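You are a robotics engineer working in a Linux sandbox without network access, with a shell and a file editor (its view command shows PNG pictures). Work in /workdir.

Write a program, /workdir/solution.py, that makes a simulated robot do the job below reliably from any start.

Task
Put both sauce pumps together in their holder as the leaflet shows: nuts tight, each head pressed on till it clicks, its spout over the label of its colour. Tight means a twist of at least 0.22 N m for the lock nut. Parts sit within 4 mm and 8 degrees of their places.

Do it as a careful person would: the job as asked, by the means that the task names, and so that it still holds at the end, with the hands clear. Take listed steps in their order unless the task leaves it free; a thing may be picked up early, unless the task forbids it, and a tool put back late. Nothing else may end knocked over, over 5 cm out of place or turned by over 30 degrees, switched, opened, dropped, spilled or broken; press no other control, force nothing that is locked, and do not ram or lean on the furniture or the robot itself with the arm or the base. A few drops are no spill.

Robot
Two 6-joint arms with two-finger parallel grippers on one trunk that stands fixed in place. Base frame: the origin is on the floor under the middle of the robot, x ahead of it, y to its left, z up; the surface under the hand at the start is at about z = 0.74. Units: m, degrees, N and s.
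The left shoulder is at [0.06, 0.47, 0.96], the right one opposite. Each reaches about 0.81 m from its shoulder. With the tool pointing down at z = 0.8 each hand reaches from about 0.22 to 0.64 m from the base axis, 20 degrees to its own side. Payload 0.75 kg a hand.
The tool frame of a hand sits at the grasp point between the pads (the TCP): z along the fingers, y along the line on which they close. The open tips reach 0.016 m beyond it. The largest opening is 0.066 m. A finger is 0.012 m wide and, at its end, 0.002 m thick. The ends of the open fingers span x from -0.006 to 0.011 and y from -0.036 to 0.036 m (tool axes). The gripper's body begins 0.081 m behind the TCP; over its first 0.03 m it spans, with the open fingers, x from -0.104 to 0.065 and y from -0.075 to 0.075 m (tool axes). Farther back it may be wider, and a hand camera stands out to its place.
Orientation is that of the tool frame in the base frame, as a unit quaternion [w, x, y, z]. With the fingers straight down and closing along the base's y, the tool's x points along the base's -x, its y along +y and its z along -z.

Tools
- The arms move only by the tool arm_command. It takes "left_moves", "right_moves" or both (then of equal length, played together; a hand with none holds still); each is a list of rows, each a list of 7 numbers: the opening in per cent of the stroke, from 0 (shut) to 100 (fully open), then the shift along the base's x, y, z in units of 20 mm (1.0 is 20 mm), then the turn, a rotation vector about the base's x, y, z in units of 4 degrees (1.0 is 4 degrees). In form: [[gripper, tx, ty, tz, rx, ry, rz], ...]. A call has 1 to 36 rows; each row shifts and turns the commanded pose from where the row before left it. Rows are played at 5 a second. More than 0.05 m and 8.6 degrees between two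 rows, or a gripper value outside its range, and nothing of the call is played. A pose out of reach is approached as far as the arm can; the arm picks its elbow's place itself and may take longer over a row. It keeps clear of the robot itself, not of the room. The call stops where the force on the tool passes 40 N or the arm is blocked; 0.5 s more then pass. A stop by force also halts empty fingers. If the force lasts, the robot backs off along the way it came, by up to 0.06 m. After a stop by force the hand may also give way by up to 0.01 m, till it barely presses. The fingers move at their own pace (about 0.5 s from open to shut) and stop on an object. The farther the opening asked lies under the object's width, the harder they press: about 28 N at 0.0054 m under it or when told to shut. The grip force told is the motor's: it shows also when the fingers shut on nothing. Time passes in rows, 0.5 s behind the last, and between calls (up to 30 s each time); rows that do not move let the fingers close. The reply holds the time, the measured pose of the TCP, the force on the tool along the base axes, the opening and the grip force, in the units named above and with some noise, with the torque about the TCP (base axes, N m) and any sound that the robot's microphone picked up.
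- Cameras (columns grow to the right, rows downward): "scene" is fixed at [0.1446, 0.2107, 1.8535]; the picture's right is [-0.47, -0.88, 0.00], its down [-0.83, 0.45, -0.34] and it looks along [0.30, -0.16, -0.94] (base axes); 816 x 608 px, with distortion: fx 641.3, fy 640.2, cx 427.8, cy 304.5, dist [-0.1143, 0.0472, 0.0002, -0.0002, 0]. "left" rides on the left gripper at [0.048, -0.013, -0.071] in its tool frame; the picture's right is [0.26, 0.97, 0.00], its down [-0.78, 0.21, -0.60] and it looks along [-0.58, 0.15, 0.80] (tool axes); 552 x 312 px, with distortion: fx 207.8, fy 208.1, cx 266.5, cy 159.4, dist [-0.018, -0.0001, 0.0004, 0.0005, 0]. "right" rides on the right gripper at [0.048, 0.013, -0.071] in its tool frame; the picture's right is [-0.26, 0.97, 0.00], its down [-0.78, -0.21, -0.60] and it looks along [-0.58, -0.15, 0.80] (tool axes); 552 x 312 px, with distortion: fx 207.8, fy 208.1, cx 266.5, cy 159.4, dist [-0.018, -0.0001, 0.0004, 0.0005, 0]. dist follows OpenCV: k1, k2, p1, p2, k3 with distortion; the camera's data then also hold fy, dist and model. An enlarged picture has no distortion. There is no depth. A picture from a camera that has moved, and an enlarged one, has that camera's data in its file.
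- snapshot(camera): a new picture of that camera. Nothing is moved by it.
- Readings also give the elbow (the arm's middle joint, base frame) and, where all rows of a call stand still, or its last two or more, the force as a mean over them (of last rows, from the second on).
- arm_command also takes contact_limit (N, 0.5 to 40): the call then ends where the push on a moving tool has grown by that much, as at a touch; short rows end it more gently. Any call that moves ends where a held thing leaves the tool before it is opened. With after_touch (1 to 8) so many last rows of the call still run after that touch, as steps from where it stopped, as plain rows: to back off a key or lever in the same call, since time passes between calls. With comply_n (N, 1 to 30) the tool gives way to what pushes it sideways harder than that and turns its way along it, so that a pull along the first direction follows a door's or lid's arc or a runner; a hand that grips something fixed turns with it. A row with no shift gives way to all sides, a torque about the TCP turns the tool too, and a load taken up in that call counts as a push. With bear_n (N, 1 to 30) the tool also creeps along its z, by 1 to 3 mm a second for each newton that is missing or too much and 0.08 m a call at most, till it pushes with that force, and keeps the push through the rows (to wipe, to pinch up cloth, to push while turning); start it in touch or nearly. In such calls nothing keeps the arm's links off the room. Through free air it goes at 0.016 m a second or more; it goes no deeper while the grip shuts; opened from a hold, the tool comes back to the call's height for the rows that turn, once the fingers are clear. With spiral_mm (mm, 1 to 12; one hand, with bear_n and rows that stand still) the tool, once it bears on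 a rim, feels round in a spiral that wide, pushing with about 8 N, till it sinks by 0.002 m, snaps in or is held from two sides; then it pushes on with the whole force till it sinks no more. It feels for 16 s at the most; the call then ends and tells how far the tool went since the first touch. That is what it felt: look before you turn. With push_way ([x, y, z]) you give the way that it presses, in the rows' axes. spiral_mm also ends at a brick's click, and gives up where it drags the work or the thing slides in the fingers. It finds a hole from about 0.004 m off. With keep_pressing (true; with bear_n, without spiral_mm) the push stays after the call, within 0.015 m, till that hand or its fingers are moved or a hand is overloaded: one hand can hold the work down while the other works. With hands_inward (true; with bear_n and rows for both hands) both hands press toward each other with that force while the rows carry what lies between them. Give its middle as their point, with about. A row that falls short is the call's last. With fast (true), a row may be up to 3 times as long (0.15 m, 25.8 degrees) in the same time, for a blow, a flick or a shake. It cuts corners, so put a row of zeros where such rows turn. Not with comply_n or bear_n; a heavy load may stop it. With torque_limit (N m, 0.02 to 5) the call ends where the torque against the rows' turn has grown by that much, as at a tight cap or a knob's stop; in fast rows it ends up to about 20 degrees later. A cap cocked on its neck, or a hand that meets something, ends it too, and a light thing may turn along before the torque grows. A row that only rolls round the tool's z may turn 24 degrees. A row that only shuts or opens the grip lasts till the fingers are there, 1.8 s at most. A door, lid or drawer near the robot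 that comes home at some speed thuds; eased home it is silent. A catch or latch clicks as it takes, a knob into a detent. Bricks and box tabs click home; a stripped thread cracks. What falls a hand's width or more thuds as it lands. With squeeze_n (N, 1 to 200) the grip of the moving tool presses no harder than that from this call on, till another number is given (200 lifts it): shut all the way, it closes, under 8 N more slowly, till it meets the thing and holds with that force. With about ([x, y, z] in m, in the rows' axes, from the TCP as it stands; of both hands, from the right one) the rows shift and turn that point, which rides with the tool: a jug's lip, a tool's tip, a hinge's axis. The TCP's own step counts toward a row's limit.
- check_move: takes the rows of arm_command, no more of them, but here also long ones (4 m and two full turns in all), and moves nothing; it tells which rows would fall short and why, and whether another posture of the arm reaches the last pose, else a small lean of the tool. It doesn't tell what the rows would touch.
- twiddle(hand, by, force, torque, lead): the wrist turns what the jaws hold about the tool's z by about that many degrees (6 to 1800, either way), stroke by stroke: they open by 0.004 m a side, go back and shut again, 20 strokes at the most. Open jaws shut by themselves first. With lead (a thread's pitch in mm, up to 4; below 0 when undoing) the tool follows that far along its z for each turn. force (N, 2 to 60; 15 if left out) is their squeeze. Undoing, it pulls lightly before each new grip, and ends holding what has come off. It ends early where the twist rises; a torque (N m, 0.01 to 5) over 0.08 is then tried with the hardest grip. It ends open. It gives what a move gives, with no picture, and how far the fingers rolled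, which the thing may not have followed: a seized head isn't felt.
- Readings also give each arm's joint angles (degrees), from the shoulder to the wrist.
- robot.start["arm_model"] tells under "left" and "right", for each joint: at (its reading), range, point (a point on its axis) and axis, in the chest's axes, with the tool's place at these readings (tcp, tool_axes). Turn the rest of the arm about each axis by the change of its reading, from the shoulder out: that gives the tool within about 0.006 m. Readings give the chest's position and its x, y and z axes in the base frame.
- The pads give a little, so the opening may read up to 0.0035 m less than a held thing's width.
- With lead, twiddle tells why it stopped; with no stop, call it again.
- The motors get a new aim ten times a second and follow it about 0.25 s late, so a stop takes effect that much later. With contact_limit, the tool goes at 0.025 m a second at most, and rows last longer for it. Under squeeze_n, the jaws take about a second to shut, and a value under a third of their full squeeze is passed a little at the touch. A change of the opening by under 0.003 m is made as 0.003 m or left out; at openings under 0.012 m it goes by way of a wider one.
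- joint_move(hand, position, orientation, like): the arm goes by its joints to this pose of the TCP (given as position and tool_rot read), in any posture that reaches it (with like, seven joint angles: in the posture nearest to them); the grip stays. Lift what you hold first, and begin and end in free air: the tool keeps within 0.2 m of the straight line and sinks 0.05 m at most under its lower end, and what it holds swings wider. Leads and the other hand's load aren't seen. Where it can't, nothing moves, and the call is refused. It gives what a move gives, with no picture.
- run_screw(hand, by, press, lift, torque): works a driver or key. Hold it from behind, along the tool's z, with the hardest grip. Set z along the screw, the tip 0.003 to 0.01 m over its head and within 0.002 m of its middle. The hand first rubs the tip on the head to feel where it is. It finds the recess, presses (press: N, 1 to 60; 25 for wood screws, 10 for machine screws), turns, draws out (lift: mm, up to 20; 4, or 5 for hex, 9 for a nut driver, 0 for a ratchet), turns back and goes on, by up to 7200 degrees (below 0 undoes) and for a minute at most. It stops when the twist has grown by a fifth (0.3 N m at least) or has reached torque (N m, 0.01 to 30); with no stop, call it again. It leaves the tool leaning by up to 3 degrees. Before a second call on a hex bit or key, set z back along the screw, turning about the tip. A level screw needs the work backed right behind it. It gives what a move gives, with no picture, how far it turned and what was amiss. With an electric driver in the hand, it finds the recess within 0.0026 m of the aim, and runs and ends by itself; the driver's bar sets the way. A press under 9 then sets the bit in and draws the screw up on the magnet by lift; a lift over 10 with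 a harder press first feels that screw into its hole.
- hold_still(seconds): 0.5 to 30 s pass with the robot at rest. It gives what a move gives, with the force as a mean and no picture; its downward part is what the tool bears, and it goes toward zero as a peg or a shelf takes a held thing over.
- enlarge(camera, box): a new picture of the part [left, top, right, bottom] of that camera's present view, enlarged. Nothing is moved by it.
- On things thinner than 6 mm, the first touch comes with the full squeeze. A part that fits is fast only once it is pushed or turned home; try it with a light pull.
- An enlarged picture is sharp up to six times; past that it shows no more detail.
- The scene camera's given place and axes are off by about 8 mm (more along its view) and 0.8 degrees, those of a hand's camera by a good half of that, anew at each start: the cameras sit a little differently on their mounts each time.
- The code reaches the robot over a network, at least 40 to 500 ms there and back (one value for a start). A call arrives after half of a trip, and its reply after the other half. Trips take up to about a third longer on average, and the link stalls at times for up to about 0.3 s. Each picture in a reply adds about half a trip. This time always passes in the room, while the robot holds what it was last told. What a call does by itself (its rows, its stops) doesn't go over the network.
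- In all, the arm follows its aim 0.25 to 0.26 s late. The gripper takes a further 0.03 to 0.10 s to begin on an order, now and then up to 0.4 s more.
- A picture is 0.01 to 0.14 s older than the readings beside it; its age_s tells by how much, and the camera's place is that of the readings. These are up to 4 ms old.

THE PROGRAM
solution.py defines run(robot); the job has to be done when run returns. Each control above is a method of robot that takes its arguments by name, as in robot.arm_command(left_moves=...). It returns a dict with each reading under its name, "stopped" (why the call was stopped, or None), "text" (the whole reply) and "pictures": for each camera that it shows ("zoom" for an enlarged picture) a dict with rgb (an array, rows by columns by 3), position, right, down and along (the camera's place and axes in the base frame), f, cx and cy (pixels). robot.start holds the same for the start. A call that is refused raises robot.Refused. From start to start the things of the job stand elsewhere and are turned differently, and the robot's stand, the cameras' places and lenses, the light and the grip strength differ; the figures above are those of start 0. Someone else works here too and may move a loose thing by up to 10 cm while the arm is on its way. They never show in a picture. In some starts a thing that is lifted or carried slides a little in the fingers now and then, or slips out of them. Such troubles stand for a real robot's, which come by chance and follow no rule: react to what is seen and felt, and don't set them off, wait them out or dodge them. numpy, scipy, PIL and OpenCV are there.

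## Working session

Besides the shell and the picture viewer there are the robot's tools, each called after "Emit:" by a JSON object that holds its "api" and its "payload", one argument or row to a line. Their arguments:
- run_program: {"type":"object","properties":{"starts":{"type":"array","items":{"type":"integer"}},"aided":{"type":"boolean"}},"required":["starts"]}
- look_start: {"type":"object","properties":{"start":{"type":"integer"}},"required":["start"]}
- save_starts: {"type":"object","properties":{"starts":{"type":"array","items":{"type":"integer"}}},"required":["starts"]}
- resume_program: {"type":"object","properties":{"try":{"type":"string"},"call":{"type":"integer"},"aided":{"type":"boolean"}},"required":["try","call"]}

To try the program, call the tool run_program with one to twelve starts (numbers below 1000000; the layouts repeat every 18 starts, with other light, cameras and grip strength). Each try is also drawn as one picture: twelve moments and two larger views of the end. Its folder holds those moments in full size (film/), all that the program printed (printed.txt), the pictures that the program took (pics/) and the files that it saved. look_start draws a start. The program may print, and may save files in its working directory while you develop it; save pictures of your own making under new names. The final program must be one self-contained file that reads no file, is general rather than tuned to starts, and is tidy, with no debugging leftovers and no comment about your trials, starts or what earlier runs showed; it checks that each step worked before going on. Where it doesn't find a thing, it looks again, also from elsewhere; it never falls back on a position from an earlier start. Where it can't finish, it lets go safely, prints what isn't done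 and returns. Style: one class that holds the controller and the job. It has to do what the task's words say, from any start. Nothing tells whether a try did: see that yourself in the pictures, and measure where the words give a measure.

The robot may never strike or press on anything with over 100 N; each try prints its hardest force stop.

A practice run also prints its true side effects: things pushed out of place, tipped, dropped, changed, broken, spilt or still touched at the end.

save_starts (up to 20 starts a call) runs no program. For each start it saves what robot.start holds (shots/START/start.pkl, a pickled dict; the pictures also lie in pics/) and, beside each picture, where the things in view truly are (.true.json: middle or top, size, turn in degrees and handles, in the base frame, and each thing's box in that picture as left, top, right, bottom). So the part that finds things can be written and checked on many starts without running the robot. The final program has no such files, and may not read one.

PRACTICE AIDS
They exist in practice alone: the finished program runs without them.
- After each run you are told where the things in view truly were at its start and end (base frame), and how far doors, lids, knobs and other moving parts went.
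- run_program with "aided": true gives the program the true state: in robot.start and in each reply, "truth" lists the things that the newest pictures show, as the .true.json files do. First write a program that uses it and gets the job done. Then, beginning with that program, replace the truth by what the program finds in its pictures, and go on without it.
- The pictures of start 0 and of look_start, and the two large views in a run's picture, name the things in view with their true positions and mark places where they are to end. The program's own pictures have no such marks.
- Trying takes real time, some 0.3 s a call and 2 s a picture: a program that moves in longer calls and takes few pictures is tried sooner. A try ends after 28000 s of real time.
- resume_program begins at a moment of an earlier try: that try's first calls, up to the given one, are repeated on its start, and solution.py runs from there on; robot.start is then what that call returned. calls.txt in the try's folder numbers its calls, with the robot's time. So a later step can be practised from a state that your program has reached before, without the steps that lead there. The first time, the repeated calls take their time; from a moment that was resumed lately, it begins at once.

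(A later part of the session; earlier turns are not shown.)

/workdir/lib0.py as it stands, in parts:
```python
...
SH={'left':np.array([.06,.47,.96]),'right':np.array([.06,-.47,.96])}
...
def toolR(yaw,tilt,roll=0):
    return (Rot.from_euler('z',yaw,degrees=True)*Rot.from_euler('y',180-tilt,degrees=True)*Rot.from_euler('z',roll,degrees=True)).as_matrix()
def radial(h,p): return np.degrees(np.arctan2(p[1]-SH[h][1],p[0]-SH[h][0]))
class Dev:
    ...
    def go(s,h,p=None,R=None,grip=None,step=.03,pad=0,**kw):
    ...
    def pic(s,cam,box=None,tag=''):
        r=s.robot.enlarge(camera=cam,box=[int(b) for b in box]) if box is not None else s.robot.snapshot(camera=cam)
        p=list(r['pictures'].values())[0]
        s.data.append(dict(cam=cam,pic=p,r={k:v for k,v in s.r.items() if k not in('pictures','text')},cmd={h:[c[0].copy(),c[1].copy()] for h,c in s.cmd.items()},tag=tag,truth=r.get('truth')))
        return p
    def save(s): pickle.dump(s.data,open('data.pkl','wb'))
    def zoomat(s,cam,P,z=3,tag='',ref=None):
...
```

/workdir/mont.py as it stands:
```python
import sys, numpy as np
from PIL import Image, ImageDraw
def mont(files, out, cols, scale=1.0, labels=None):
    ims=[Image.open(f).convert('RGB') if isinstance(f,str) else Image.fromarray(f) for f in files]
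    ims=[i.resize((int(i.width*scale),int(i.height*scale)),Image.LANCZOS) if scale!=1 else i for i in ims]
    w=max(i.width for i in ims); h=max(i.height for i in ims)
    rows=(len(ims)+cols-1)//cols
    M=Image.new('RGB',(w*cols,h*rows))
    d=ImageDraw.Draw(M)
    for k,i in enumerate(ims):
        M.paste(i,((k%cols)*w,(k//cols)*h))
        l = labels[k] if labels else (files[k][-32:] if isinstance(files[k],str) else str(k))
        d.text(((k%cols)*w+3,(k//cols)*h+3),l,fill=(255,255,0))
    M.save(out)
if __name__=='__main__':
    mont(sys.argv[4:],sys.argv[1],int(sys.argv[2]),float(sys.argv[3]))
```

View /workdir/v/a.png

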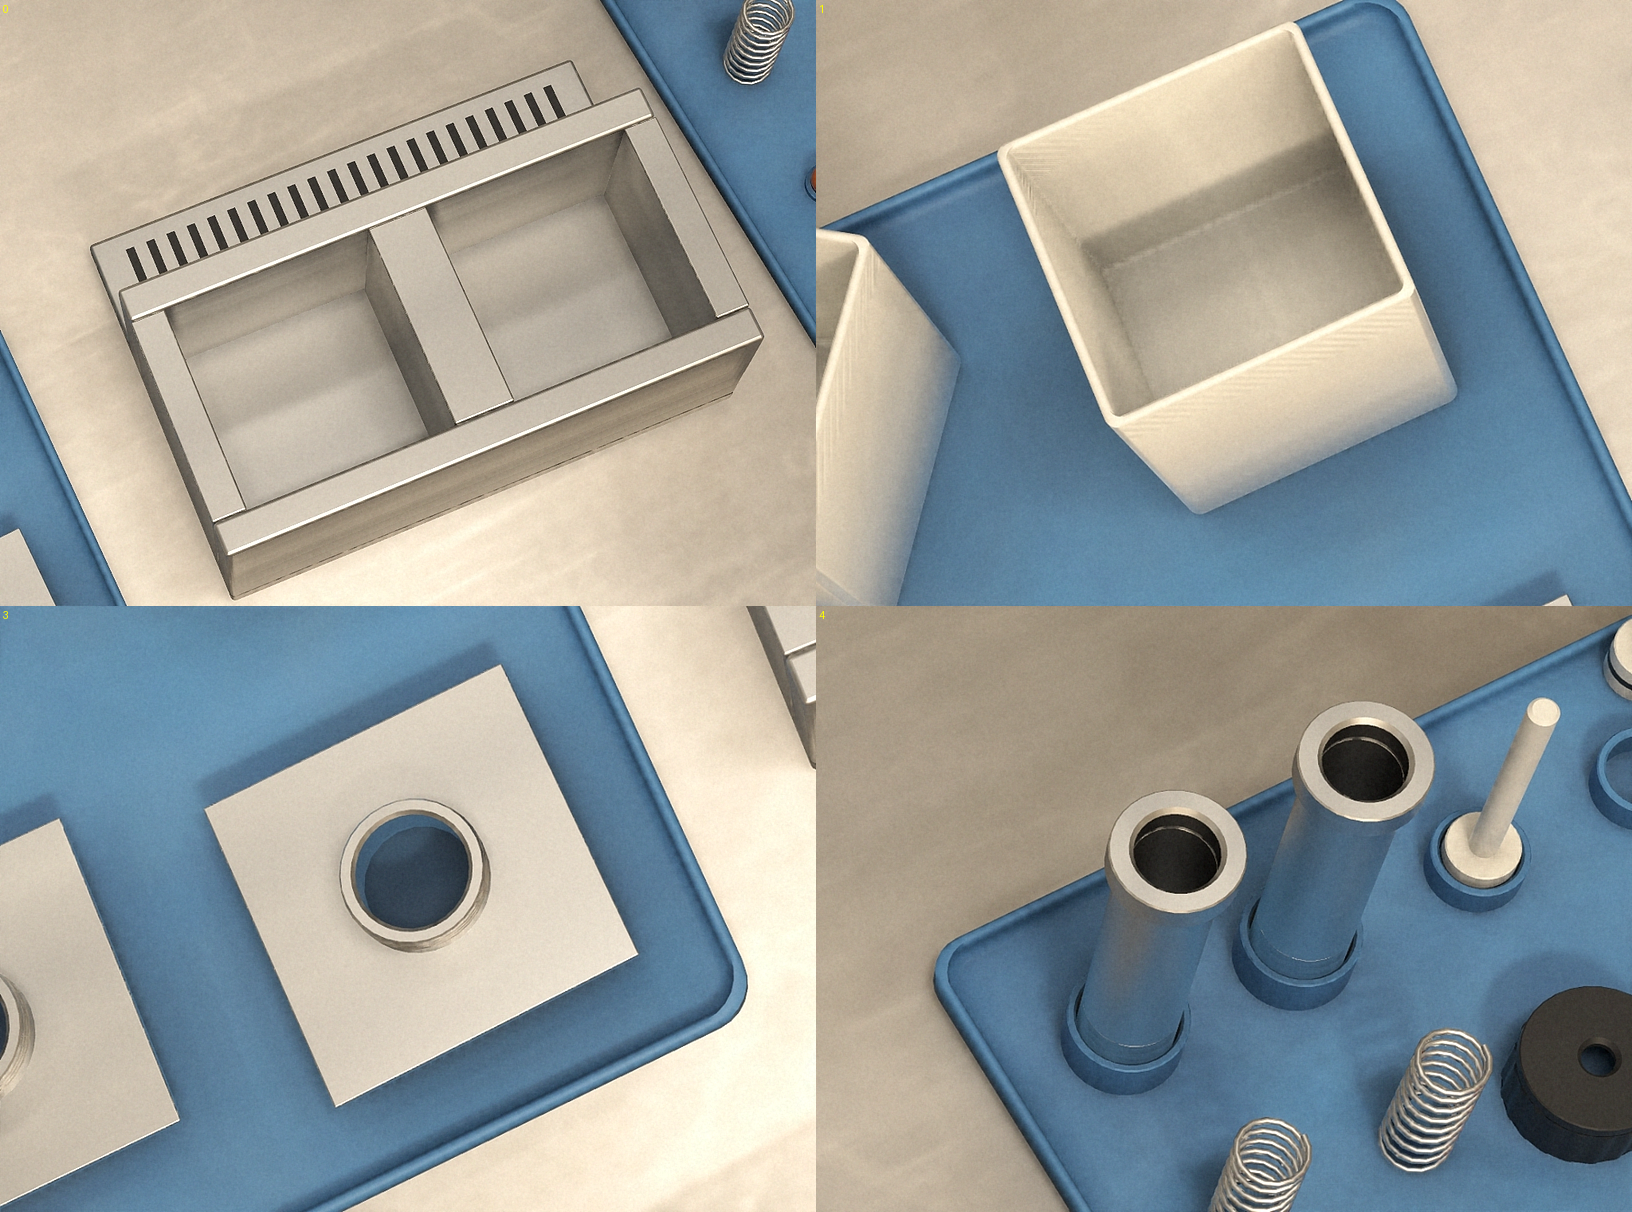

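View /workdir/v/b.png

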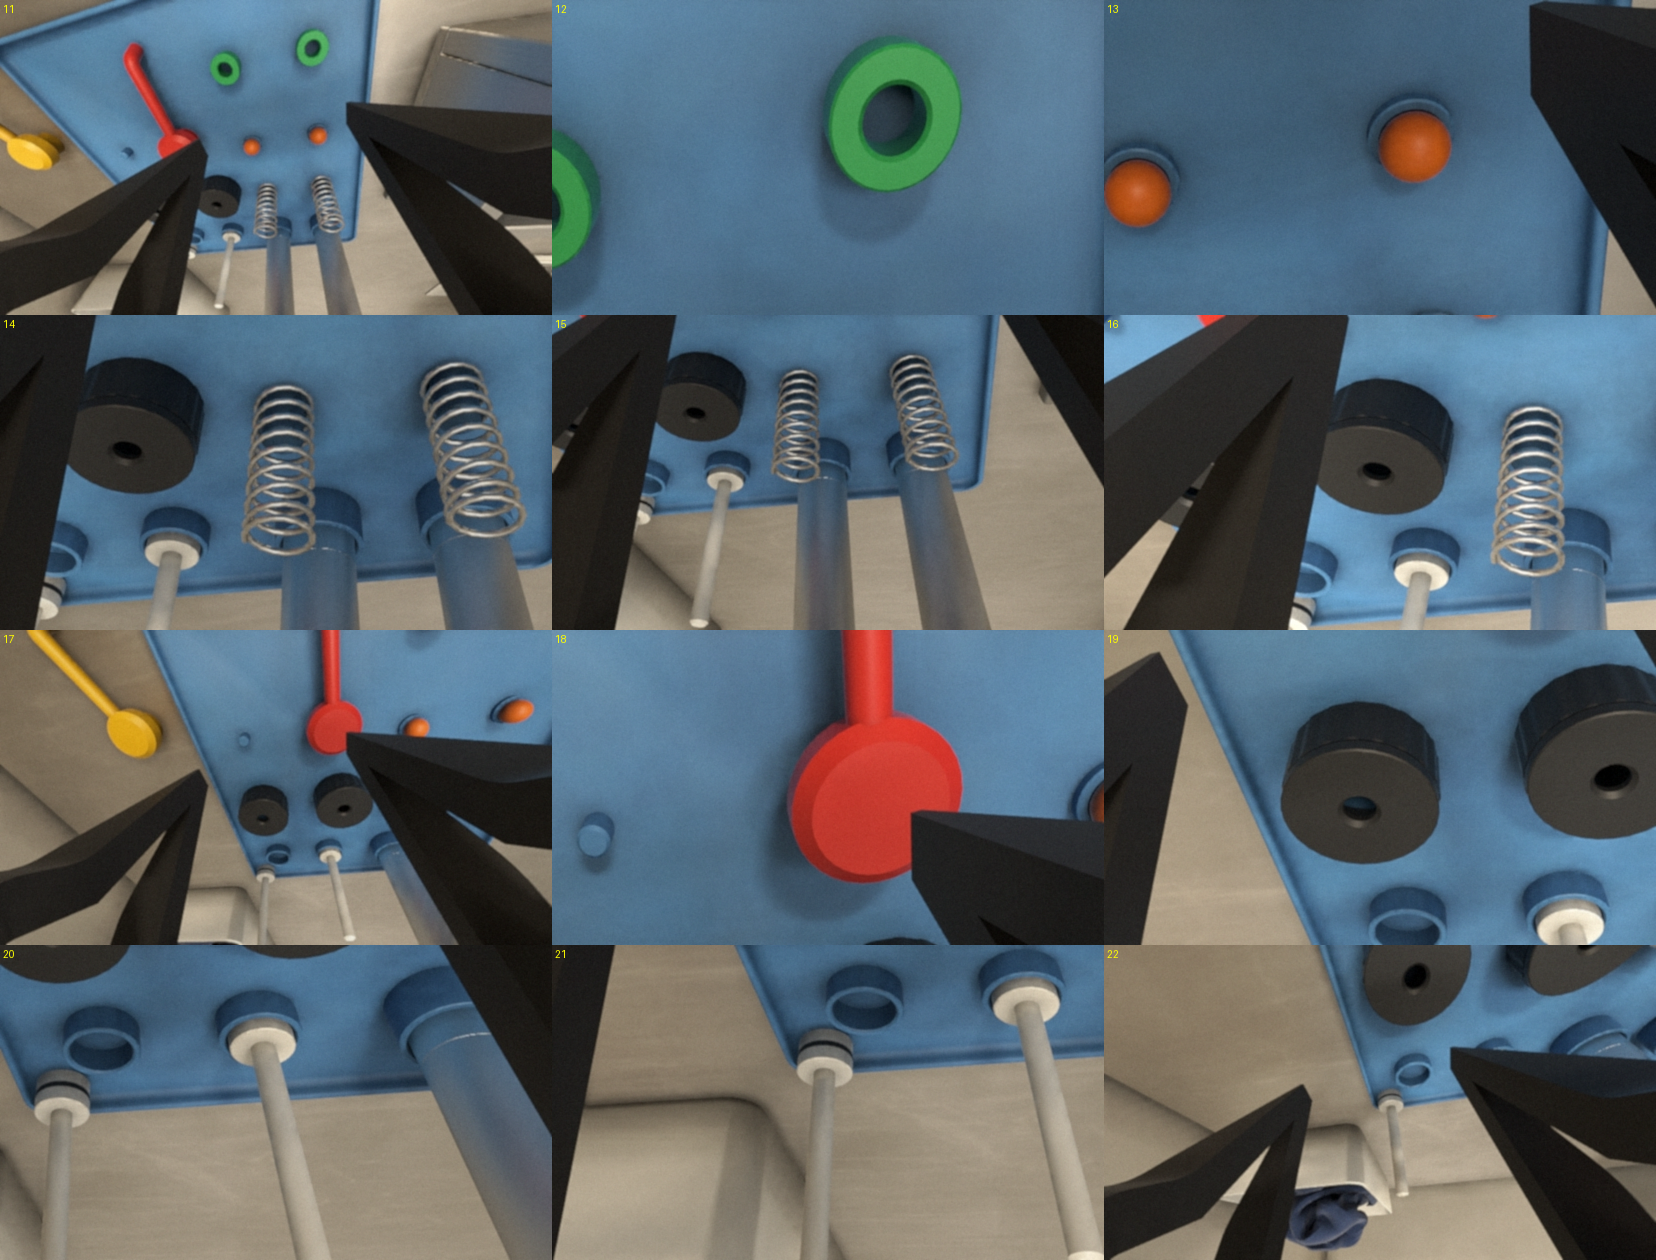

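View /workdir/v/c.png

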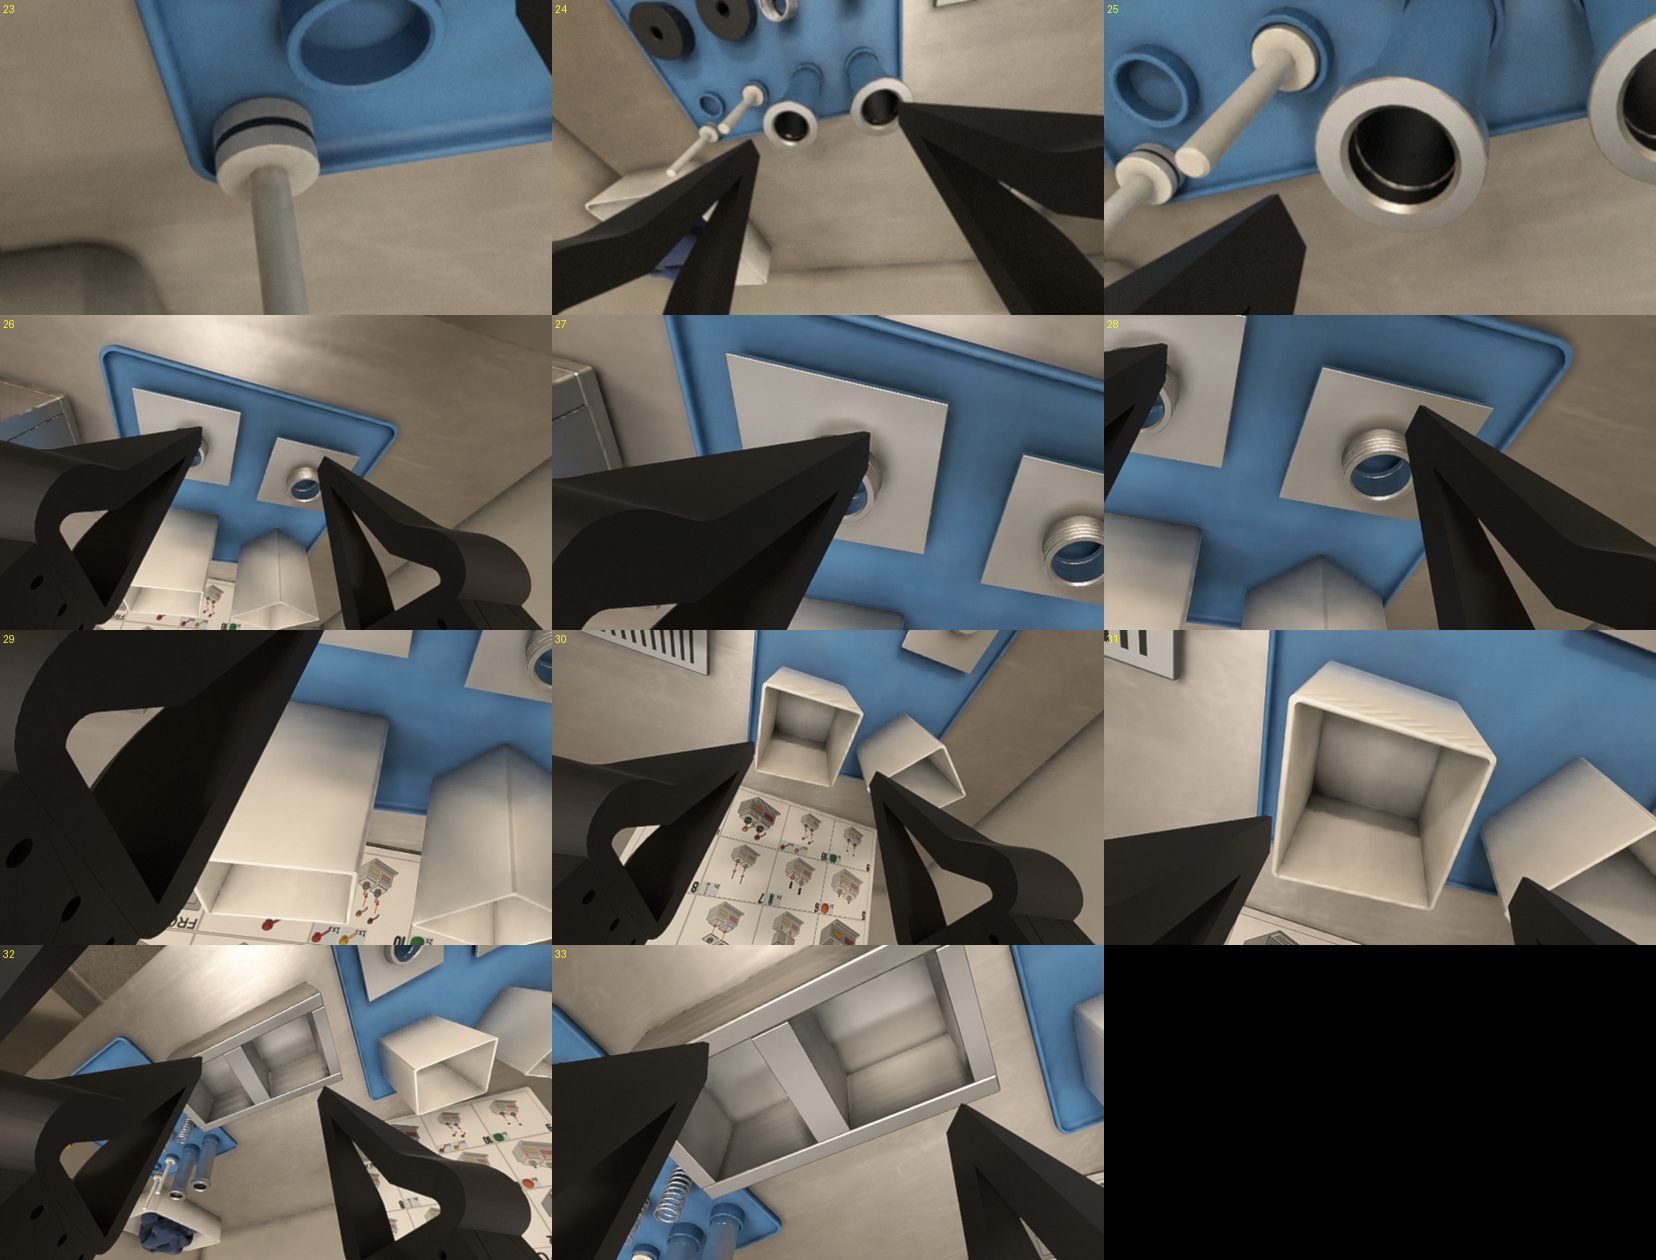

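```bash
cd /workdir; cat > meas.py <<'EOF'
import pickle, numpy as np, cv2
np.set_printoptions(precision=4,suppress=True,linewidth=200)
def ray(p,u,v): return p['along']+p['right']*(u-p['cx'])/p['f']+p['down']*(v-p['cy'])/p['f']
def back(p,u,v,z):
    d=ray(p,u,v); return p['position']+d*(z-p['position'][2])/d[2]
def ortho(p,c,yaw,z,size,res):
    n=int(size[0]/res); m=int(size[1]/res)
    a=np.radians(yaw); ex=np.array([np.cos(a),np.sin(a),0]); ey=np.array([-np.sin(a),np.cos(a),0])
    X,Y=np.meshgrid((np.arange(n)-n/2)*res,-(np.arange(m)-m/2)*res)
    P=np.array([c[0],c[1],z])+X[...,None]*ex+Y[...,None]*ey-p['position']
    w=P@p['along']; u=p['cx']+p['f']*(P@p['right'])/w; v=p['cy']+p['f']*(P@p['down'])/w
    return cv2.remap(p['rgb'],u.astype('f4'),v.astype('f4'),cv2.INTER_CUBIC)
EOF
python3 - <<'EOF'
from meas import *
D=pickle.load(open('runs/006_start0/data.pkl','rb'))
p=D[0]['pic']
pts=dict(fl=(121,291),fr=(641,88),br=(763,335),bl=(229,555),p1a=(164,314),p1b=(369,230),p1c=(456,423),p1d=(247,508),p2a=(427,206),p2b=(622,129),p2c=(717,316),p2d=(513,400))
W={k:back(p,*v,.835) for k,v in pts.items()}
ex=W['fl']-W['fr']; print(np.linalg.norm(ex)); ex/=np.linalg.norm(ex); ey=np.cross([0,0,1],ex)
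c=(W['fl']+W['fr']+W['bl']+W['br'])/4; print(c,np.degrees(np.arctan2(ex[1],ex[0])))
for k,v in W.items(): print(k,(v-c)@ex,(v-c)@ey)
for z in (.748,.752,.756):
  for k,v in dict(a=(91,247),b=(573,61),s0=(127,249),s1=(136,247),sl=(552,85)).items():
    w=back(p,*v,z); print(z,k,(w-c)@ex,(w-c)@ey)
for k,v in dict(a=(233,599),b=(732,393),f1=(367,288),f2=(606,194)).items():
    w=back(p,*v,.74); print(k,(w-c)@ex,(w-c)@ey)
p=D[1]['pic']
W=[back(p,u-816,v,.855) for u,v in [(997,150),(1299,20),(1416,292),(1112,427)]]
print([np.linalg.norm(W[i]-W[i-1]) for i in range(4)],np.mean(W,0))
W=[back(p,u-816,v,.745) for u,v in [(1460,398),(1195,516)]]; print(W,np.linalg.norm(W[0]-W[1]))
p=D[3]['pic']
for z in (.755,.76):
  W=[back(p,u,v-606,z) for u,v in [(205,809),(500,665),(637,954),(335,1106)]]
  print([np.linalg.norm(W[i]-W[i-1]) for i in range(4)],np.mean(W,0))
W=[back(p,u,v-606,.776) for u,v in [(340,872),(483,868),(355,872),(470,868)]]; print(W,np.linalg.norm(W[0]-W[1]),np.linalg.norm(W[2]-W[3]))
p=D[4]['pic']
W=[back(p,u-816,v-606,.871) for u,v in [(1109,852),(1247,852),(1129,852),(1227,852),(1135,855),(1221,855)]]; print(W[0],[np.linalg.norm(W[i]-W[i+1]) for i in (0,2,4)])
W=[back(p,u-816,v-606,.845) for u,v in [(1527,712),(1560,712)]]; print(np.linalg.norm(W[0]-W[1]))
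from mont import mont
I=[d['pic']['rgb'] for d in D]
mont([I[k] for k in (5,7,8,9)],'v/a.png',2,1,labels='5 7 8 9'.split())
EOF
```

```text
0.24197215284885323
[0.3994 0.0115 0.835 ] 84.24949676313807
fl 0.12096742338531231 -0.060817585494186095
fr -0.12100472946354092 -0.0608175854941861
br -0.1208329860695832 0.060330697025055634
bl 0.12087029214781181 0.06130447396331656
p1a 0.1079046146840241 -0.04440933219321202
p1b 0.013646907580762776 -0.04587040025217431
p1c 0.01336559554380993 0.045917313975217214
p1d 0.10680426694873607 0.04604347745900658
p2a -0.013473930371025003 -0.04638770787473045
p2b -0.10531401886492033 -0.046597692598718064
p2c -0.10662034890254642 0.0454171544353454
p2d -0.01246908483543029 0.04595377783002083
0.748 a 0.12168386540470348 -0.11455106561704581
0.748 b -0.12219777874630282 -0.11422918427189493
0.748 s0 0.10670439428402291 -0.10729132318360532
0.748 s1 0.10252156343316841 -0.10661248722626135
0.748 sl -0.1079425550000358 -0.10683346178848092
0.752 a 0.12186815332582814 -0.11314697446063915
0.752 b -0.12113106063376797 -0.11282625776983524
0.752 s0 0.10694288201019751 -0.10591349975196909
0.752 s1 0.10277518578024165 -0.1052371200079489
0.752 sl -0.10692741616835577 -0.10545729502403649
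0.756 a 0.12205244124695282 -0.11174288330423249
0.756 b -0.12006434252123299 -0.11142333126777552
0.756 s0 0.10718136973637214 -0.10453567632033295
0.756 s1 0.10302880812731487 -0.10386175278963633
0.756 sl -0.10591227733667573 -0.10408112825959204
a 0.12174554757927901 0.060467421781161414
b -0.12309832308070923 0.05984476365443096
f1 0.010726751329082268 -0.0499003701767361
f2 -0.11055763804307782 -0.04965411849685141
[np.float64(0.08880359783178227), np.float64(0.09083377760757538), np.float64(0.08879488290777969), np.float64(0.0895197850257353)] [0.5382 0.2504 0.855 ]
[array([0.4931, 0.2102, 0.745 ]), array([0.4977, 0.296 , 0.745 ])] 0.0859511724390873
[np.float64(0.09625435369413421), np.float64(0.09616380143150324), np.float64(0.09634187966791466), np.float64(0.0963868266883225)] [0.374  0.2578 0.755 ]
[np.float64(0.09581623647203986), np.float64(0.09572609637264344), np.float64(0.09590336405722771), np.float64(0.09594810649401964)] [0.373  0.2576 0.76  ]
[array([0.3829, 0.276 , 0.776 ]), array([0.3643, 0.239 , 0.776 ]), array([0.3808, 0.2722, 0.776 ]), array([0.3661, 0.2423, 0.776 ])] 0.04134355621309377 0.03324476157269395
[ 0.5462 -0.1773  0.871 ] [np.float64(0.04055188130928795), np.float64(0.02879771281384218), np.float64(0.025263739544510524)]
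0.010097855190697785
```

View /workdir/v/a.png

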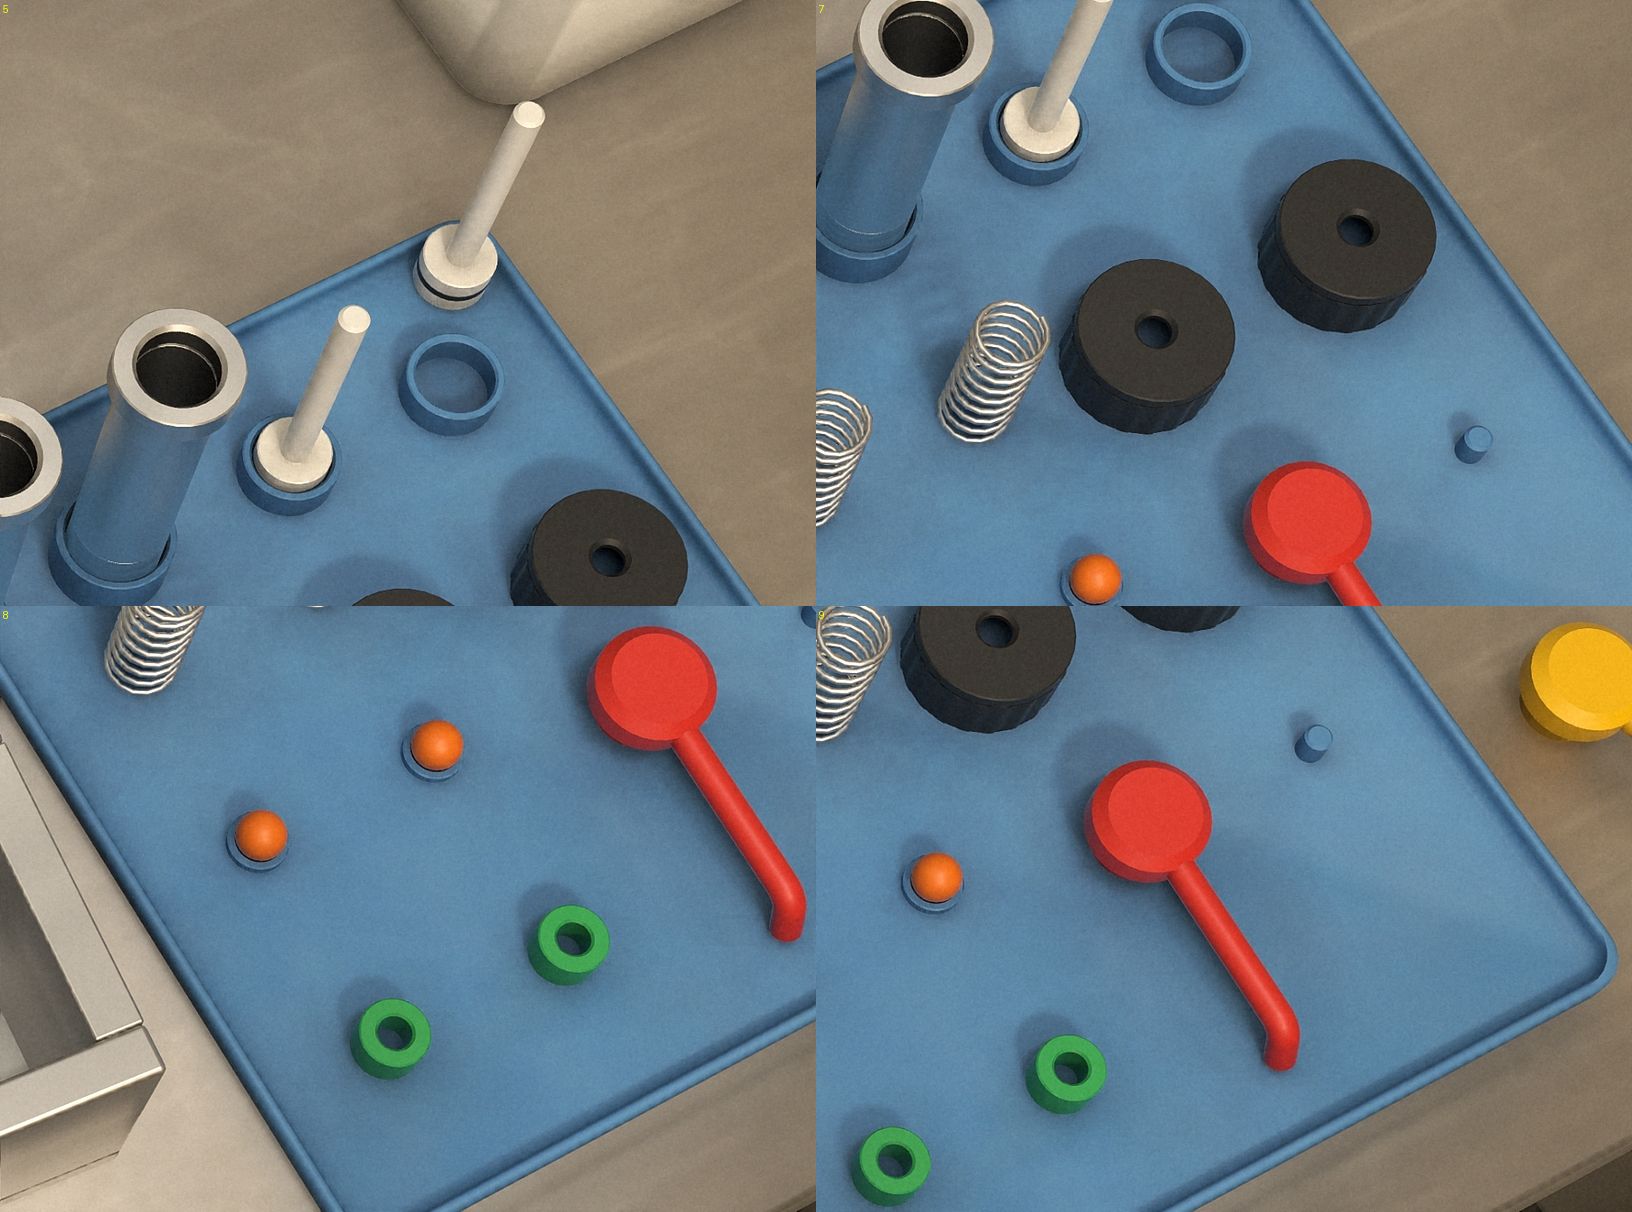

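```bash
cd /workdir; cat > job.py <<'EOF'
def run(robot):
    d=Dev(robot); rng=np.random.default_rng(1)
    d.go('left',[.3,.55,1.05],toolR(0,0)); d.go('right',[.3,-.55,1.05],toolR(0,0))
    H=np.array([t['centre'] for t in robot.start['truth'] if 'holder' in t['name']][0])
    for P,z in [(H,4),(H+[0,.25,0],2.5),(H+[0,-.28,0],2.5)]: d.zoomat('scene',P,z)
    for h,sg in (('right',-1),('left',1)):
        for g in (100,60,30,0,100):
            d.go(h,grip=g,pad=3); d.pic(h,[0,0,552,312],'finger'); d.pic(h,[166,60,386,184],'fingerz')
        n=0
        while n<36:
            tilt=rng.choice([0,0,15,30,45]); z=rng.uniform(.93,1.05)
            tgt=np.array([rng.uniform(.38,.55),sg*rng.uniform(-.05,.3),.8])
            yaw=radial(h,tgt)+rng.uniform(-40,40)*(1 if tilt<20 else .5)
            R=toolR(yaw,tilt); a=np.radians(yaw)
            back=(z-.8)*np.tan(np.radians(tilt+15))
            p=np.array([tgt[0]-back*np.cos(a),tgt[1]-back*np.sin(a),z])
            w=p-R[:,2]*.2-SH[h]
            if not .3<np.linalg.norm(w)<.59 or p[0]<.27 or w[0]<.12: continue
            n+=1
            d.go(h,p,R,pad=1); d.pic(h,[0,0,552,312],'pose')
            if n%6==0:
                for dp,dr in (([.02,0,0],0),([-.02,0,0],0),([0,.02,0],0),([0,-.02,0],0),([0,0,0],8),([0,0,0],-8)):
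                    d.go(h,p+dp,R@Rot.from_euler('z',dr,degrees=True).as_matrix()); d.go(h,p,R,pad=1); d.pic(h,[0,0,552,312],'again')
        d.go(h,[.3,sg*.55,1.05],toolR(0,0))
    d.data.append(dict(cam=None,start={k:v for k,v in robot.start.items() if k!='text'}))
    d.save()
EOF
cat lib0.py job.py > solution.py
cat > vis.py <<'EOF'
import numpy as np, cv2
from scipy.spatial.transform import Rotation

UP = np.array([0., 0., 1.])


def turn(vector):
    return Rotation.from_rotvec(vector).as_matrix()


def pose(p=(0, 0, 0), R=None, yaw=0.):
    T = np.eye(4)
    T[:3, :3] = turn(UP * yaw) if R is None else R
    T[:3, 3] = p
    return T


def inv(T):
    return pose(-T[:3, :3].T @ T[:3, 3], T[:3, :3].T)


def apply(T, P):
    return np.asarray(P, float) @ T[:3, :3].T + T[:3, 3]


def unit(v):
    return v / np.maximum(np.linalg.norm(v, axis=-1, keepdims=True), 1e-12)


def nudged(T, step, pivot):
    """T turned by step[3:] about pivot and shifted by step[:3]."""
    R = turn(step[3:])
    return pose(pivot + step[:3] - R @ pivot, R) @ T


class Shape:
    """Edges and opaque convex solids of a thing, in its own frame."""

    def __init__(self):
        self.points, self.tangents, self.names = [], [], []
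        self.sides, self.balls, self.solids = [], [], []

    def line(self, a, b, gap=.006, name=''):
        a, b = np.array(a, float), np.array(b, float)
        n = max(2, int(np.linalg.norm(b - a) / gap))
        for s in (np.arange(n) + .5) / n:
            self.points.append(a + s * (b - a))
            self.tangents.append(unit(b - a))
            self.names.append(name)
        return self

    def rect(self, x0, x1, y0, y1, z, gap=.006, name=''):
        c = [(x0, y0, z), (x1, y0, z), (x1, y1, z), (x0, y1, z)]
        for i in range(4):
            self.line(c[i - 1], c[i], gap, name + 'WSEN'[i])
        return self

    def ring(self, r, z, n=36, name=''):
        for a in np.arange(n) * 2 * np.pi / n:
            self.points.append(np.array([r * np.cos(a), r * np.sin(a), z]))
            self.tangents.append(np.array([-np.sin(a), np.cos(a), 0]))
            self.names.append(name)
        return self

    def block(self, x0, x1, y0, y1, z0, z1):
        self.solids.append((np.r_[np.eye(3), -np.eye(3)], np.array([x1, y1, z1, -x0, -y0, -z0])))
        return self

    def rod(self, r, z0, z1, n=10, name=''):
        a = np.arange(20) * np.pi / 10
        normals = np.r_[np.c_[np.cos(a), np.sin(a), 0 * a], [UP, -UP]]
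        self.solids.append((normals, np.r_[np.full(20, r * .985), z1, -z0]))
        if n:
            self.sides.append((r, z0 + (z1 - z0) * (np.arange(n) + .5) / n, name))
        return self

    def edges(self, eye):
        P, D, N = list(self.points), list(self.tangents), list(self.names)
        bearing, far = np.arctan2(eye[1], eye[0]), np.hypot(eye[0], eye[1])
        for r, heights, name in self.sides:
            if far > 1.1 * r:
                for a in bearing + np.array([1, -1]) * np.arccos(r / far):
                    for z in heights:
                        P.append(np.array([r * np.cos(a), r * np.sin(a), z]))
                        D.append(UP * np.sign(a - bearing))
                        N.append(name)
        for r, z in self.balls:
            w = eye - UP * z
            k = r / np.linalg.norm(w)
            w = unit(w)
            u = unit(np.cross(w, [.3, .5, .1]))
            v = np.cross(w, u)
            for a in np.arange(36) * np.pi / 18:
                P.append(UP * z + r * k * w + r * np.sqrt(1 - k * k) * (u * np.cos(a) + v * np.sin(a)))
                D.append(v * np.cos(a) - u * np.sin(a))
                N.append('ball')
        return np.array(P), np.array(D), np.array(N)

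    def hides(self, P, eye, margin=-.0004):
        hidden = np.zeros(len(P), bool)
        for normals, offsets in self.solids:
            a, b = P @ normals.T - offsets - margin, normals @ eye - offsets - margin
            with np.errstate(divide='ignore', invalid='ignore'):
                s = a / (a - b)
            enter = np.where((a > 0) & (b <= 0), s, 0).max(1)
            leave = np.where((a <= 0) & (b > 0), s, 1).min(1)
            hidden |= (enter < leave) & ~((a > 0) & (b > 0)).any(1)
        return hidden


class View:
    """An undistorted picture and the pose T of its camera."""

    def __init__(self, picture, T=None):
        self.rgb = picture['rgb']
        self.f, self.centre = picture['f'], np.array([picture['cx'], picture['cy']]) - .5
        axes = np.array([picture[k] for k in ('right', 'down', 'along')]).T
        self.T = pose(picture['position'], Rotation.from_matrix(axes).as_matrix()) if T is None else T
        self.image = self.rgb.astype(np.float32)
        self.size = np.array(self.rgb.shape[1::-1])
        self.blind = np.zeros(self.rgb.shape[:2], np.uint8)
        self.maps = {}

    @property
    def eye(self):
        return self.T[:3, 3]

    def project(self, P):
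        c = (P - self.eye) @ self.T[:3, :3]
        return self.centre + self.f * c[..., :2] / np.maximum(c[..., 2:], 1e-4)

    def ray(self, uv):
        d = (np.asarray(uv, float) - self.centre) / self.f
        return np.concatenate([d, np.ones_like(d[..., :1])], -1) @ self.T[:3, :3].T

    def ground(self, uv, z):
        d = self.ray(uv)
        return self.eye + d * ((z - self.eye[2]) / d[..., 2:])

    def sees(self, uv, border=3):
        inside = ((uv >= border) & (uv < self.size - 1 - border)).all(-1)
        i = np.clip(np.round(uv), 0, self.size - 1).astype(int)
        return inside & (self.blind[i[..., 1], i[..., 0]] == 0)

    def normals(self, P, D):
        d = unit(self.project(P + 1e-4 * D) - self.project(P))
        return np.stack([d[..., 1], -d[..., 0]], -1)

    def visible(self, things, others=()):
        """Points and tangents of the things' edges that nothing hides."""
        P, D, N = [], [], []
        for shape, T in things:
            p, d, n = shape.edges(apply(inv(T), self.eye))
            P.append(apply(T, p))
            D.append(d @ T[:3, :3].T)
            N.append(n)
        P, D, N = np.concatenate(P), np.concatenate(D), np.concatenate(N)
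        keep = np.ones(len(P), bool)
        for shape, T in list(things) + list(others):
            back = inv(T)
            keep[keep] = ~shape.hides(apply(back, P[keep]), apply(back, self.eye))
        return P[keep], D[keep], N[keep]

    def edge_maps(self, blur):
        """For each of 12 directions, how near each pixel is to an edge across that direction."""
        if blur not in self.maps:
            smooth = cv2.GaussianBlur(self.image, (0, 0), 1.)
            gx, gy = cv2.Sobel(smooth, -1, 1, 0) / 8, cv2.Sobel(smooth, -1, 0, 1) / 8
            xx, xy, yy = (gx * gx).sum(2), (gx * gy).sum(2), (gy * gy).sum(2)
            angle, size = .5 * np.arctan2(2 * xy, xx - yy), np.sqrt(xx + yy)
            x, y = np.meshgrid(*[np.arange(n, dtype=np.float32) for n in self.size])
            c, s = np.cos(angle), np.sin(angle)
            crest = (size >= cv2.remap(size, x + c, y + s, 1)) & (size >= cv2.remap(size, x - c, y - s, 1))
            crest &= self.blind == 0
            floor = 2.5 * np.percentile(size, 35) + .5
            maps = []
            for a in np.arange(12) * np.pi / 12:
                along = crest & (np.abs(np.cos(angle - a)) > .965)
                layer = 0
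                for level in (1, 2.5):
                    far = cv2.distanceTransform((~(along & (size > level * floor))).astype(np.uint8), cv2.DIST_L2, 3)
                    layer = layer + .5 * np.exp(-.5 * np.minimum(far / blur, 9) ** 2)
                maps.append(layer)
            self.maps[blur] = np.array(maps, np.float32)
        return self.maps[blur]

    def agreement(self, P, D, blur, unseen=.25):
        """Mean edge support of each of many placings of the same points (last but one axis)."""
        uv, n = self.project(P), self.normals(P, D)
        k = np.round(np.arctan2(n[..., 1], n[..., 0]) * 12 / np.pi).astype(int) % 12
        i = np.clip(np.round(uv), 0, self.size - 1).astype(int)
        return np.where(self.sees(uv), self.edge_maps(blur)[k, i[..., 1], i[..., 0]], unseen).mean(-1)

    def crossings(self, uv, n, reach):
        """Offsets and weights of the edges met along the normals n through the pixels uv."""
        s = np.arange(-reach - 3, reach + 3.1, .5)
        t = np.stack([-n[:, 1], n[:, 0]], 1)
        profile = 0
        for side in (-1.5, -.5, .5, 1.5):
            at = ((uv + side * t)[:, None] + s[:, None] * n[:, None]).astype(np.float32)
            profile = profile + cv2.remap(self.image, at, None, cv2.INTER_LINEAR, borderMode=cv2.BORDER_REPLICATE) / 4
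        x = np.arange(-5, 6)
        kernel = x * np.exp(-.5 * (x / 1.6) ** 2)
        slope = np.linalg.norm(cv2.filter2D(profile, -1, (2 * kernel / (kernel @ x))[None]), axis=2)
        a, b, c = slope[:, 4:-6], slope[:, 5:-5], slope[:, 6:-4]
        offset = s[5:-5] + .25 * np.clip((a - c) / np.minimum(a - 2 * b + c, -1e-6), -1, 1)
        floor = 2.5 * np.percentile(slope, 30) + .5
        weight = np.where((b >= a) & (b > c) & (b > floor), np.sqrt(b / (b + 8 * floor)), 0)
        return offset, weight * self.sees(uv[:, None] + s[5:-5, None] * n[:, None], 1)


def fit(views, things, spread, pivot, others=(), widths=(6, 3, 1.5, 1., .7), report=None):
    """Move the things together, as one rigid body, onto the edges in the views.

    spread is the prior covariance of shift and turn about pivot. Gives the motion, the share of
    the visible edge points that have an edge under them, their number and the covariance left."""
    step, prior = np.zeros(6), np.linalg.inv(spread if np.ndim(spread) == 2 else np.diag(np.square(spread)))
    for width in widths:
        M = nudged(np.eye(4), step, pivot)
        rows, offsets, weights, names = [], [], [], []
        for view in views:
            P, D, N = view.visible([(s, M @ T) for s, T in things], others)
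            keep = view.sees(view.project(P))
            P, D, N = P[keep], D[keep], N[keep]
            if len(P):
                uv, n = view.project(P), view.normals(P, D)
                c = (P - view.eye) @ view.T[:3, :3]
                g = np.c_[n, -(n * c[:, :2]).sum(1) / c[:, 2]] * view.f / c[:, 2:] @ view.T[:3, :3].T
                offset, weight = view.crossings(uv, n, np.ceil(2.5 * width + 1))
                rows.append(np.c_[g, np.cross(P - pivot - step[:3], g)])
                offsets.append(offset), weights.append(weight), names.append(N)
        if not rows:
            return np.eye(4), 0., 0, np.linalg.inv(prior)
        J, offset, weight = np.concatenate(rows), np.concatenate(offsets), np.concatenate(weights)
        change = np.zeros(6)
        for _ in range(6):
            miss = offset - (J @ change)[:, None]
            w = weight * np.exp(-.5 * (miss / width) ** 2)
            w /= w.sum(1, keepdims=True) + .12
            trust = min(1., 40 / len(J)) / width ** 2
            H = trust * J.T * w.sum(1) @ J + prior
            change = change + np.linalg.solve(H, trust * J.T @ (w * miss).sum(1) - prior @ (step + change))
        step = step + change
    near = (weight > 0) & (np.abs(offset - (J @ change)[:, None]) < 1.5 * width)
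    if report is not None:
        miss = offset - (J @ change)[:, None]
        w = weight * np.exp(-.5 * (miss / 2.5) ** 2)
        k = w.argmax(1)
        report.append((np.concatenate(names), miss[np.arange(len(k)), k] / np.linalg.norm(J[:, :3], axis=1), w.max(1)))
    return nudged(np.eye(4), step, pivot), near.any(1).mean(), len(J), np.linalg.inv(H)
EOF
cat > shapes.py <<'EOF'
from vis import *
def make_shapes():
    holder = Shape().rect(-.122, .122, -.0615, .0615, .095, name='htop').block(-.122, .122, -.0615, .0615, 0, .095)
    holder.rect(-.122, .122, -.1155, -.0615, .012, name='hdrip').block(-.122, .122, -.1155, -.0615, 0, .012)
    holder.rect(-.122, .122, -.1155, .0615, 0, .012, name='hfoot')
    for x in (-.06, .06):
        holder.rect(x - .047, x + .047, -.047, .047, .095, name='hpock%d' % (x > 0))
    for x in (-.122, .122):
        for y in (-.0615, .0615):
            holder.line((x, y, .012), (x, y, .095), .008, 'hvert')
    jar = Shape().rect(-.0453, .0453, -.0453, .0453, .11, name='jtop').block(-.045, .045, -.045, .045, 0, .11)
    jar.rect(-.045, .045, -.045, .045, 0, name='jfoot')
    for x in (-.0445, .0445):
        for y in (-.0445, .0445):
            jar.line((x, y, 0), (x, y, .11), .01, 'jvert')
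    cover = Shape().rect(-.0485, .0485, -.0485, .0485, .012, name='cplate').block(-.0485, .0485, -.0485, .0485, .01, .012)
    cover.ring(.021, .031, name='cneck').ring(.0168, .031, name='chole').rod(.021, .012, .031, 3, 'cside')
    barrel = Shape().ring(.0205, .126, name='bflange').ring(.0145, .126, name='bmouth').rod(.016, .012, .12, 16, 'bside').rod(.0205, .12, .126, 0)
    nut = Shape().ring(.026, .025, name='ntop').ring(.026, 0, name='nfoot').ring(.007, .025, 16, name='nhole').rod(.026, 0, .025, 3, 'nside')
    collar = Shape().ring(.011, .014, 24, name='ktop').ring(.011, 0, 24, name='kfoot').ring(.0055, .013, 12, name='khole').rod(.011, 0, .014, 2, 'kside')
    plunger = Shape().ring(.0125, .018, 24, name='ptop').ring(.005, .1, 12, name='ptip').rod(.0125, 0, .018, 0).rod(.005, .018, .1, 14, 'pstem')
    ball = Shape(); ball.balls.append((.008, .008))
    return dict(holder=holder, jar=jar, cover=cover, barrel=barrel, nut=nut, collar=collar, plunger=plunger, ball=ball)
SHAPES = make_shapes()
NAMES = {'sauce pump holder':'holder','square sauce jar':'jar','jar cover':'cover','pump barrel':'barrel','lock nut':'nut','portion collar':'collar','pump plunger':'plunger','valve ball':'ball','return spring':'spring'}
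def truth_things(truth):
    out=[]
    for t in truth:
        n=NAMES.get(t['name'])
        if n in SHAPES:
            T=pose([*t['centre'][:2],t['foot_top_z'][0]],yaw=np.radians(t['yaw']))
            if n=='holder': T=T@pose([0,.027,0])
            out.append((n,T))
    return out
def draw(view,things,others=(),scale=1):
    im=cv2.resize(view.rgb,None,fx=scale,fy=scale,interpolation=cv2.INTER_CUBIC).copy()
    P,D,N=view.visible(things,others); uv=view.project(P); k=view.sees(uv)
    for (u,v),ok in zip(uv,k):
        if abs(u)<5000 and abs(v)<5000: cv2.circle(im,(int(((u+.5)*scale-.5)*16),int(((v+.5)*scale-.5)*16)),16,(255,0,0) if ok else (0,0,255),-1,cv2.LINE_AA,4)
    return im
EOF
```

```text
(no output)
```

Emit:
{"api": "run_program", "payload": {
  "starts": [0,7],
  "aided": true
}}

```text
start 0: the program ran to its end; ended at 449 s after 397 calls; force stops 0; side effects: none; picture: runs/007_start0/film.png
truly, at the start (base frame, m): sauce pump holder middle [0.422, 0.013, 0.787], turned 85.0 degrees; square sauce jar middle [0.562, 0.402, 0.8], turned 143.0 degrees; jar cover middle [0.388, 0.397, 0.76], turned -92.0 degrees; pump barrel middle [0.535, -0.191, 0.808], turned -90.0 degrees; pump plunger middle [0.535, -0.326, 0.795], turned -90.0 degrees; return spring middle [0.46, -0.191, 0.775], turned -90.0 degrees; valve ball middle [0.39, -0.191, 0.753], turned -90.0 degrees; portion collar middle [0.315, -0.191, 0.752], turned -90.0 degrees; square sauce jar middle [0.533, 0.255, 0.8], turned -92.0 degrees; jar cover middle [0.368, 0.261, 0.76], turned 179.0 degrees; pump barrel middle [0.535, -0.256, 0.808], turned -90.0 degrees; pump plunger middle [0.572, -0.416, 0.795], turned -75.0 degrees; return spring middle [0.46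, -0.256, 0.775], turned -90.0 degrees; valve ball middle [0.39, -0.256, 0.753], turned -90.0 degrees; portion collar middle [0.315, -0.256, 0.752], turned -90.0 degrees; lock nut middle [0.45, -0.313, 0.757], turned -90.0 degrees
truly, at the end (base frame, m): sauce pump holder middle [0.422, 0.013, 0.787], turned 85.0 degrees; square sauce jar middle [0.562, 0.402, 0.8], turned 143.0 degrees; jar cover middle [0.388, 0.397, 0.76], turned -92.0 degrees; pump barrel middle [0.535, -0.191, 0.808], turned -90.0 degrees; pump plunger middle [0.535, -0.326, 0.795], turned -90.0 degrees; return spring middle [0.46, -0.191, 0.775], turned -90.0 degrees; valve ball middle [0.39, -0.191, 0.753], turned -90.0 degrees; portion collar middle [0.315, -0.191, 0.752], turned -90.0 degrees; square sauce jar middle [0.533, 0.255, 0.8], turned -92.0 degrees; jar cover middle [0.368, 0.261, 0.76], turned 179.0 degrees; pump barrel middle [0.535, -0.256, 0.808], turned -90.0 degrees; pump plunger middle [0.572, -0.416, 0.795], turned -75.0 degrees; return spring middle [0.46, -0.256, 0.775], turned -90.0 degrees; valve ball middle [0.39, -0.256, 0.753], turned -90.0 degrees; portion collar middle [0.315, -0.256, 0.752], turned -90.0 degrees; lock nut middle [0.45, -0.313, 0.757], turned -90.0 degrees

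start 7: the program ran to its end; ended at 471 s after 397 calls; force stops 0; side effects: none; picture: runs/007_start7/film.png
truly, at the start (base frame, m): sauce pump holder middle [0.389, -0.001, 0.787], turned -165.0 degrees; square sauce jar middle [0.501, 0.383, 0.8], turned -93.0 degrees; jar cover middle [0.378, 0.379, 0.76], turned -161.0 degrees; pump barrel middle [0.535, -0.191, 0.808], turned -90.0 degrees; pump plunger middle [0.535, -0.326, 0.795], turned -90.0 degrees; return spring middle [0.46, -0.191, 0.775], turned -90.0 degrees; valve ball middle [0.39, -0.191, 0.753], turned -90.0 degrees; portion collar middle [0.315, -0.191, 0.752], turned -90.0 degrees; square sauce jar middle [0.514, 0.244, 0.8], turned 35.0 degrees; jar cover middle [0.345, 0.254, 0.76], turned -93.0 degrees; pump barrel middle [0.535, -0.256, 0.808], turned -90.0 degrees; pump plunger middle [0.558, -0.473, 0.79], turned -131.0 degrees; return spring middle [0.46, -0.256, 0.775], turned -90.0 degrees; valve ball middle [0.39, -0.256, 0.753], turned -90.0 degrees; portion collar middle [0.315, -0.256, 0.752], turned -90.0 degrees; lock nut middle [0.45, -0.313, 0.757], turned -90.0 degrees
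truly, at the end (base frame, m): sauce pump holder middle [0.389, -0.001, 0.787], turned -165.0 degrees; square sauce jar middle [0.501, 0.383, 0.8], turned -93.0 degrees; jar cover middle [0.378, 0.379, 0.76], turned -161.0 degrees; pump barrel middle [0.535, -0.191, 0.808], turned -90.0 degrees; pump plunger middle [0.535, -0.326, 0.795], turned -90.0 degrees; return spring middle [0.46, -0.191, 0.775], turned -90.0 degrees; valve ball middle [0.39, -0.191, 0.753], turned -90.0 degrees; portion collar middle [0.315, -0.191, 0.752], turned -90.0 degrees; square sauce jar middle [0.514, 0.244, 0.8], turned 35.0 degrees; jar cover middle [0.345, 0.254, 0.76], turned -93.0 degrees; pump barrel middle [0.535, -0.256, 0.808], turned -90.0 degrees; pump plunger middle [0.558, -0.473, 0.79], turned -131.0 degrees; return spring middle [0.46, -0.256, 0.775], turned -90.0 degrees; valve ball middle [0.39, -0.256, 0.753], turned -90.0 degrees; portion collar middle [0.315, -0.256, 0.752], turned -90.0 degrees; lock nut middle [0.45, -0.313, 0.757], turned -90.0 degrees
```

```bash
ls /workdir/runs
```

```text
001_start0
004_start0
005_start0
006_start0
007_start0
007_start7
```

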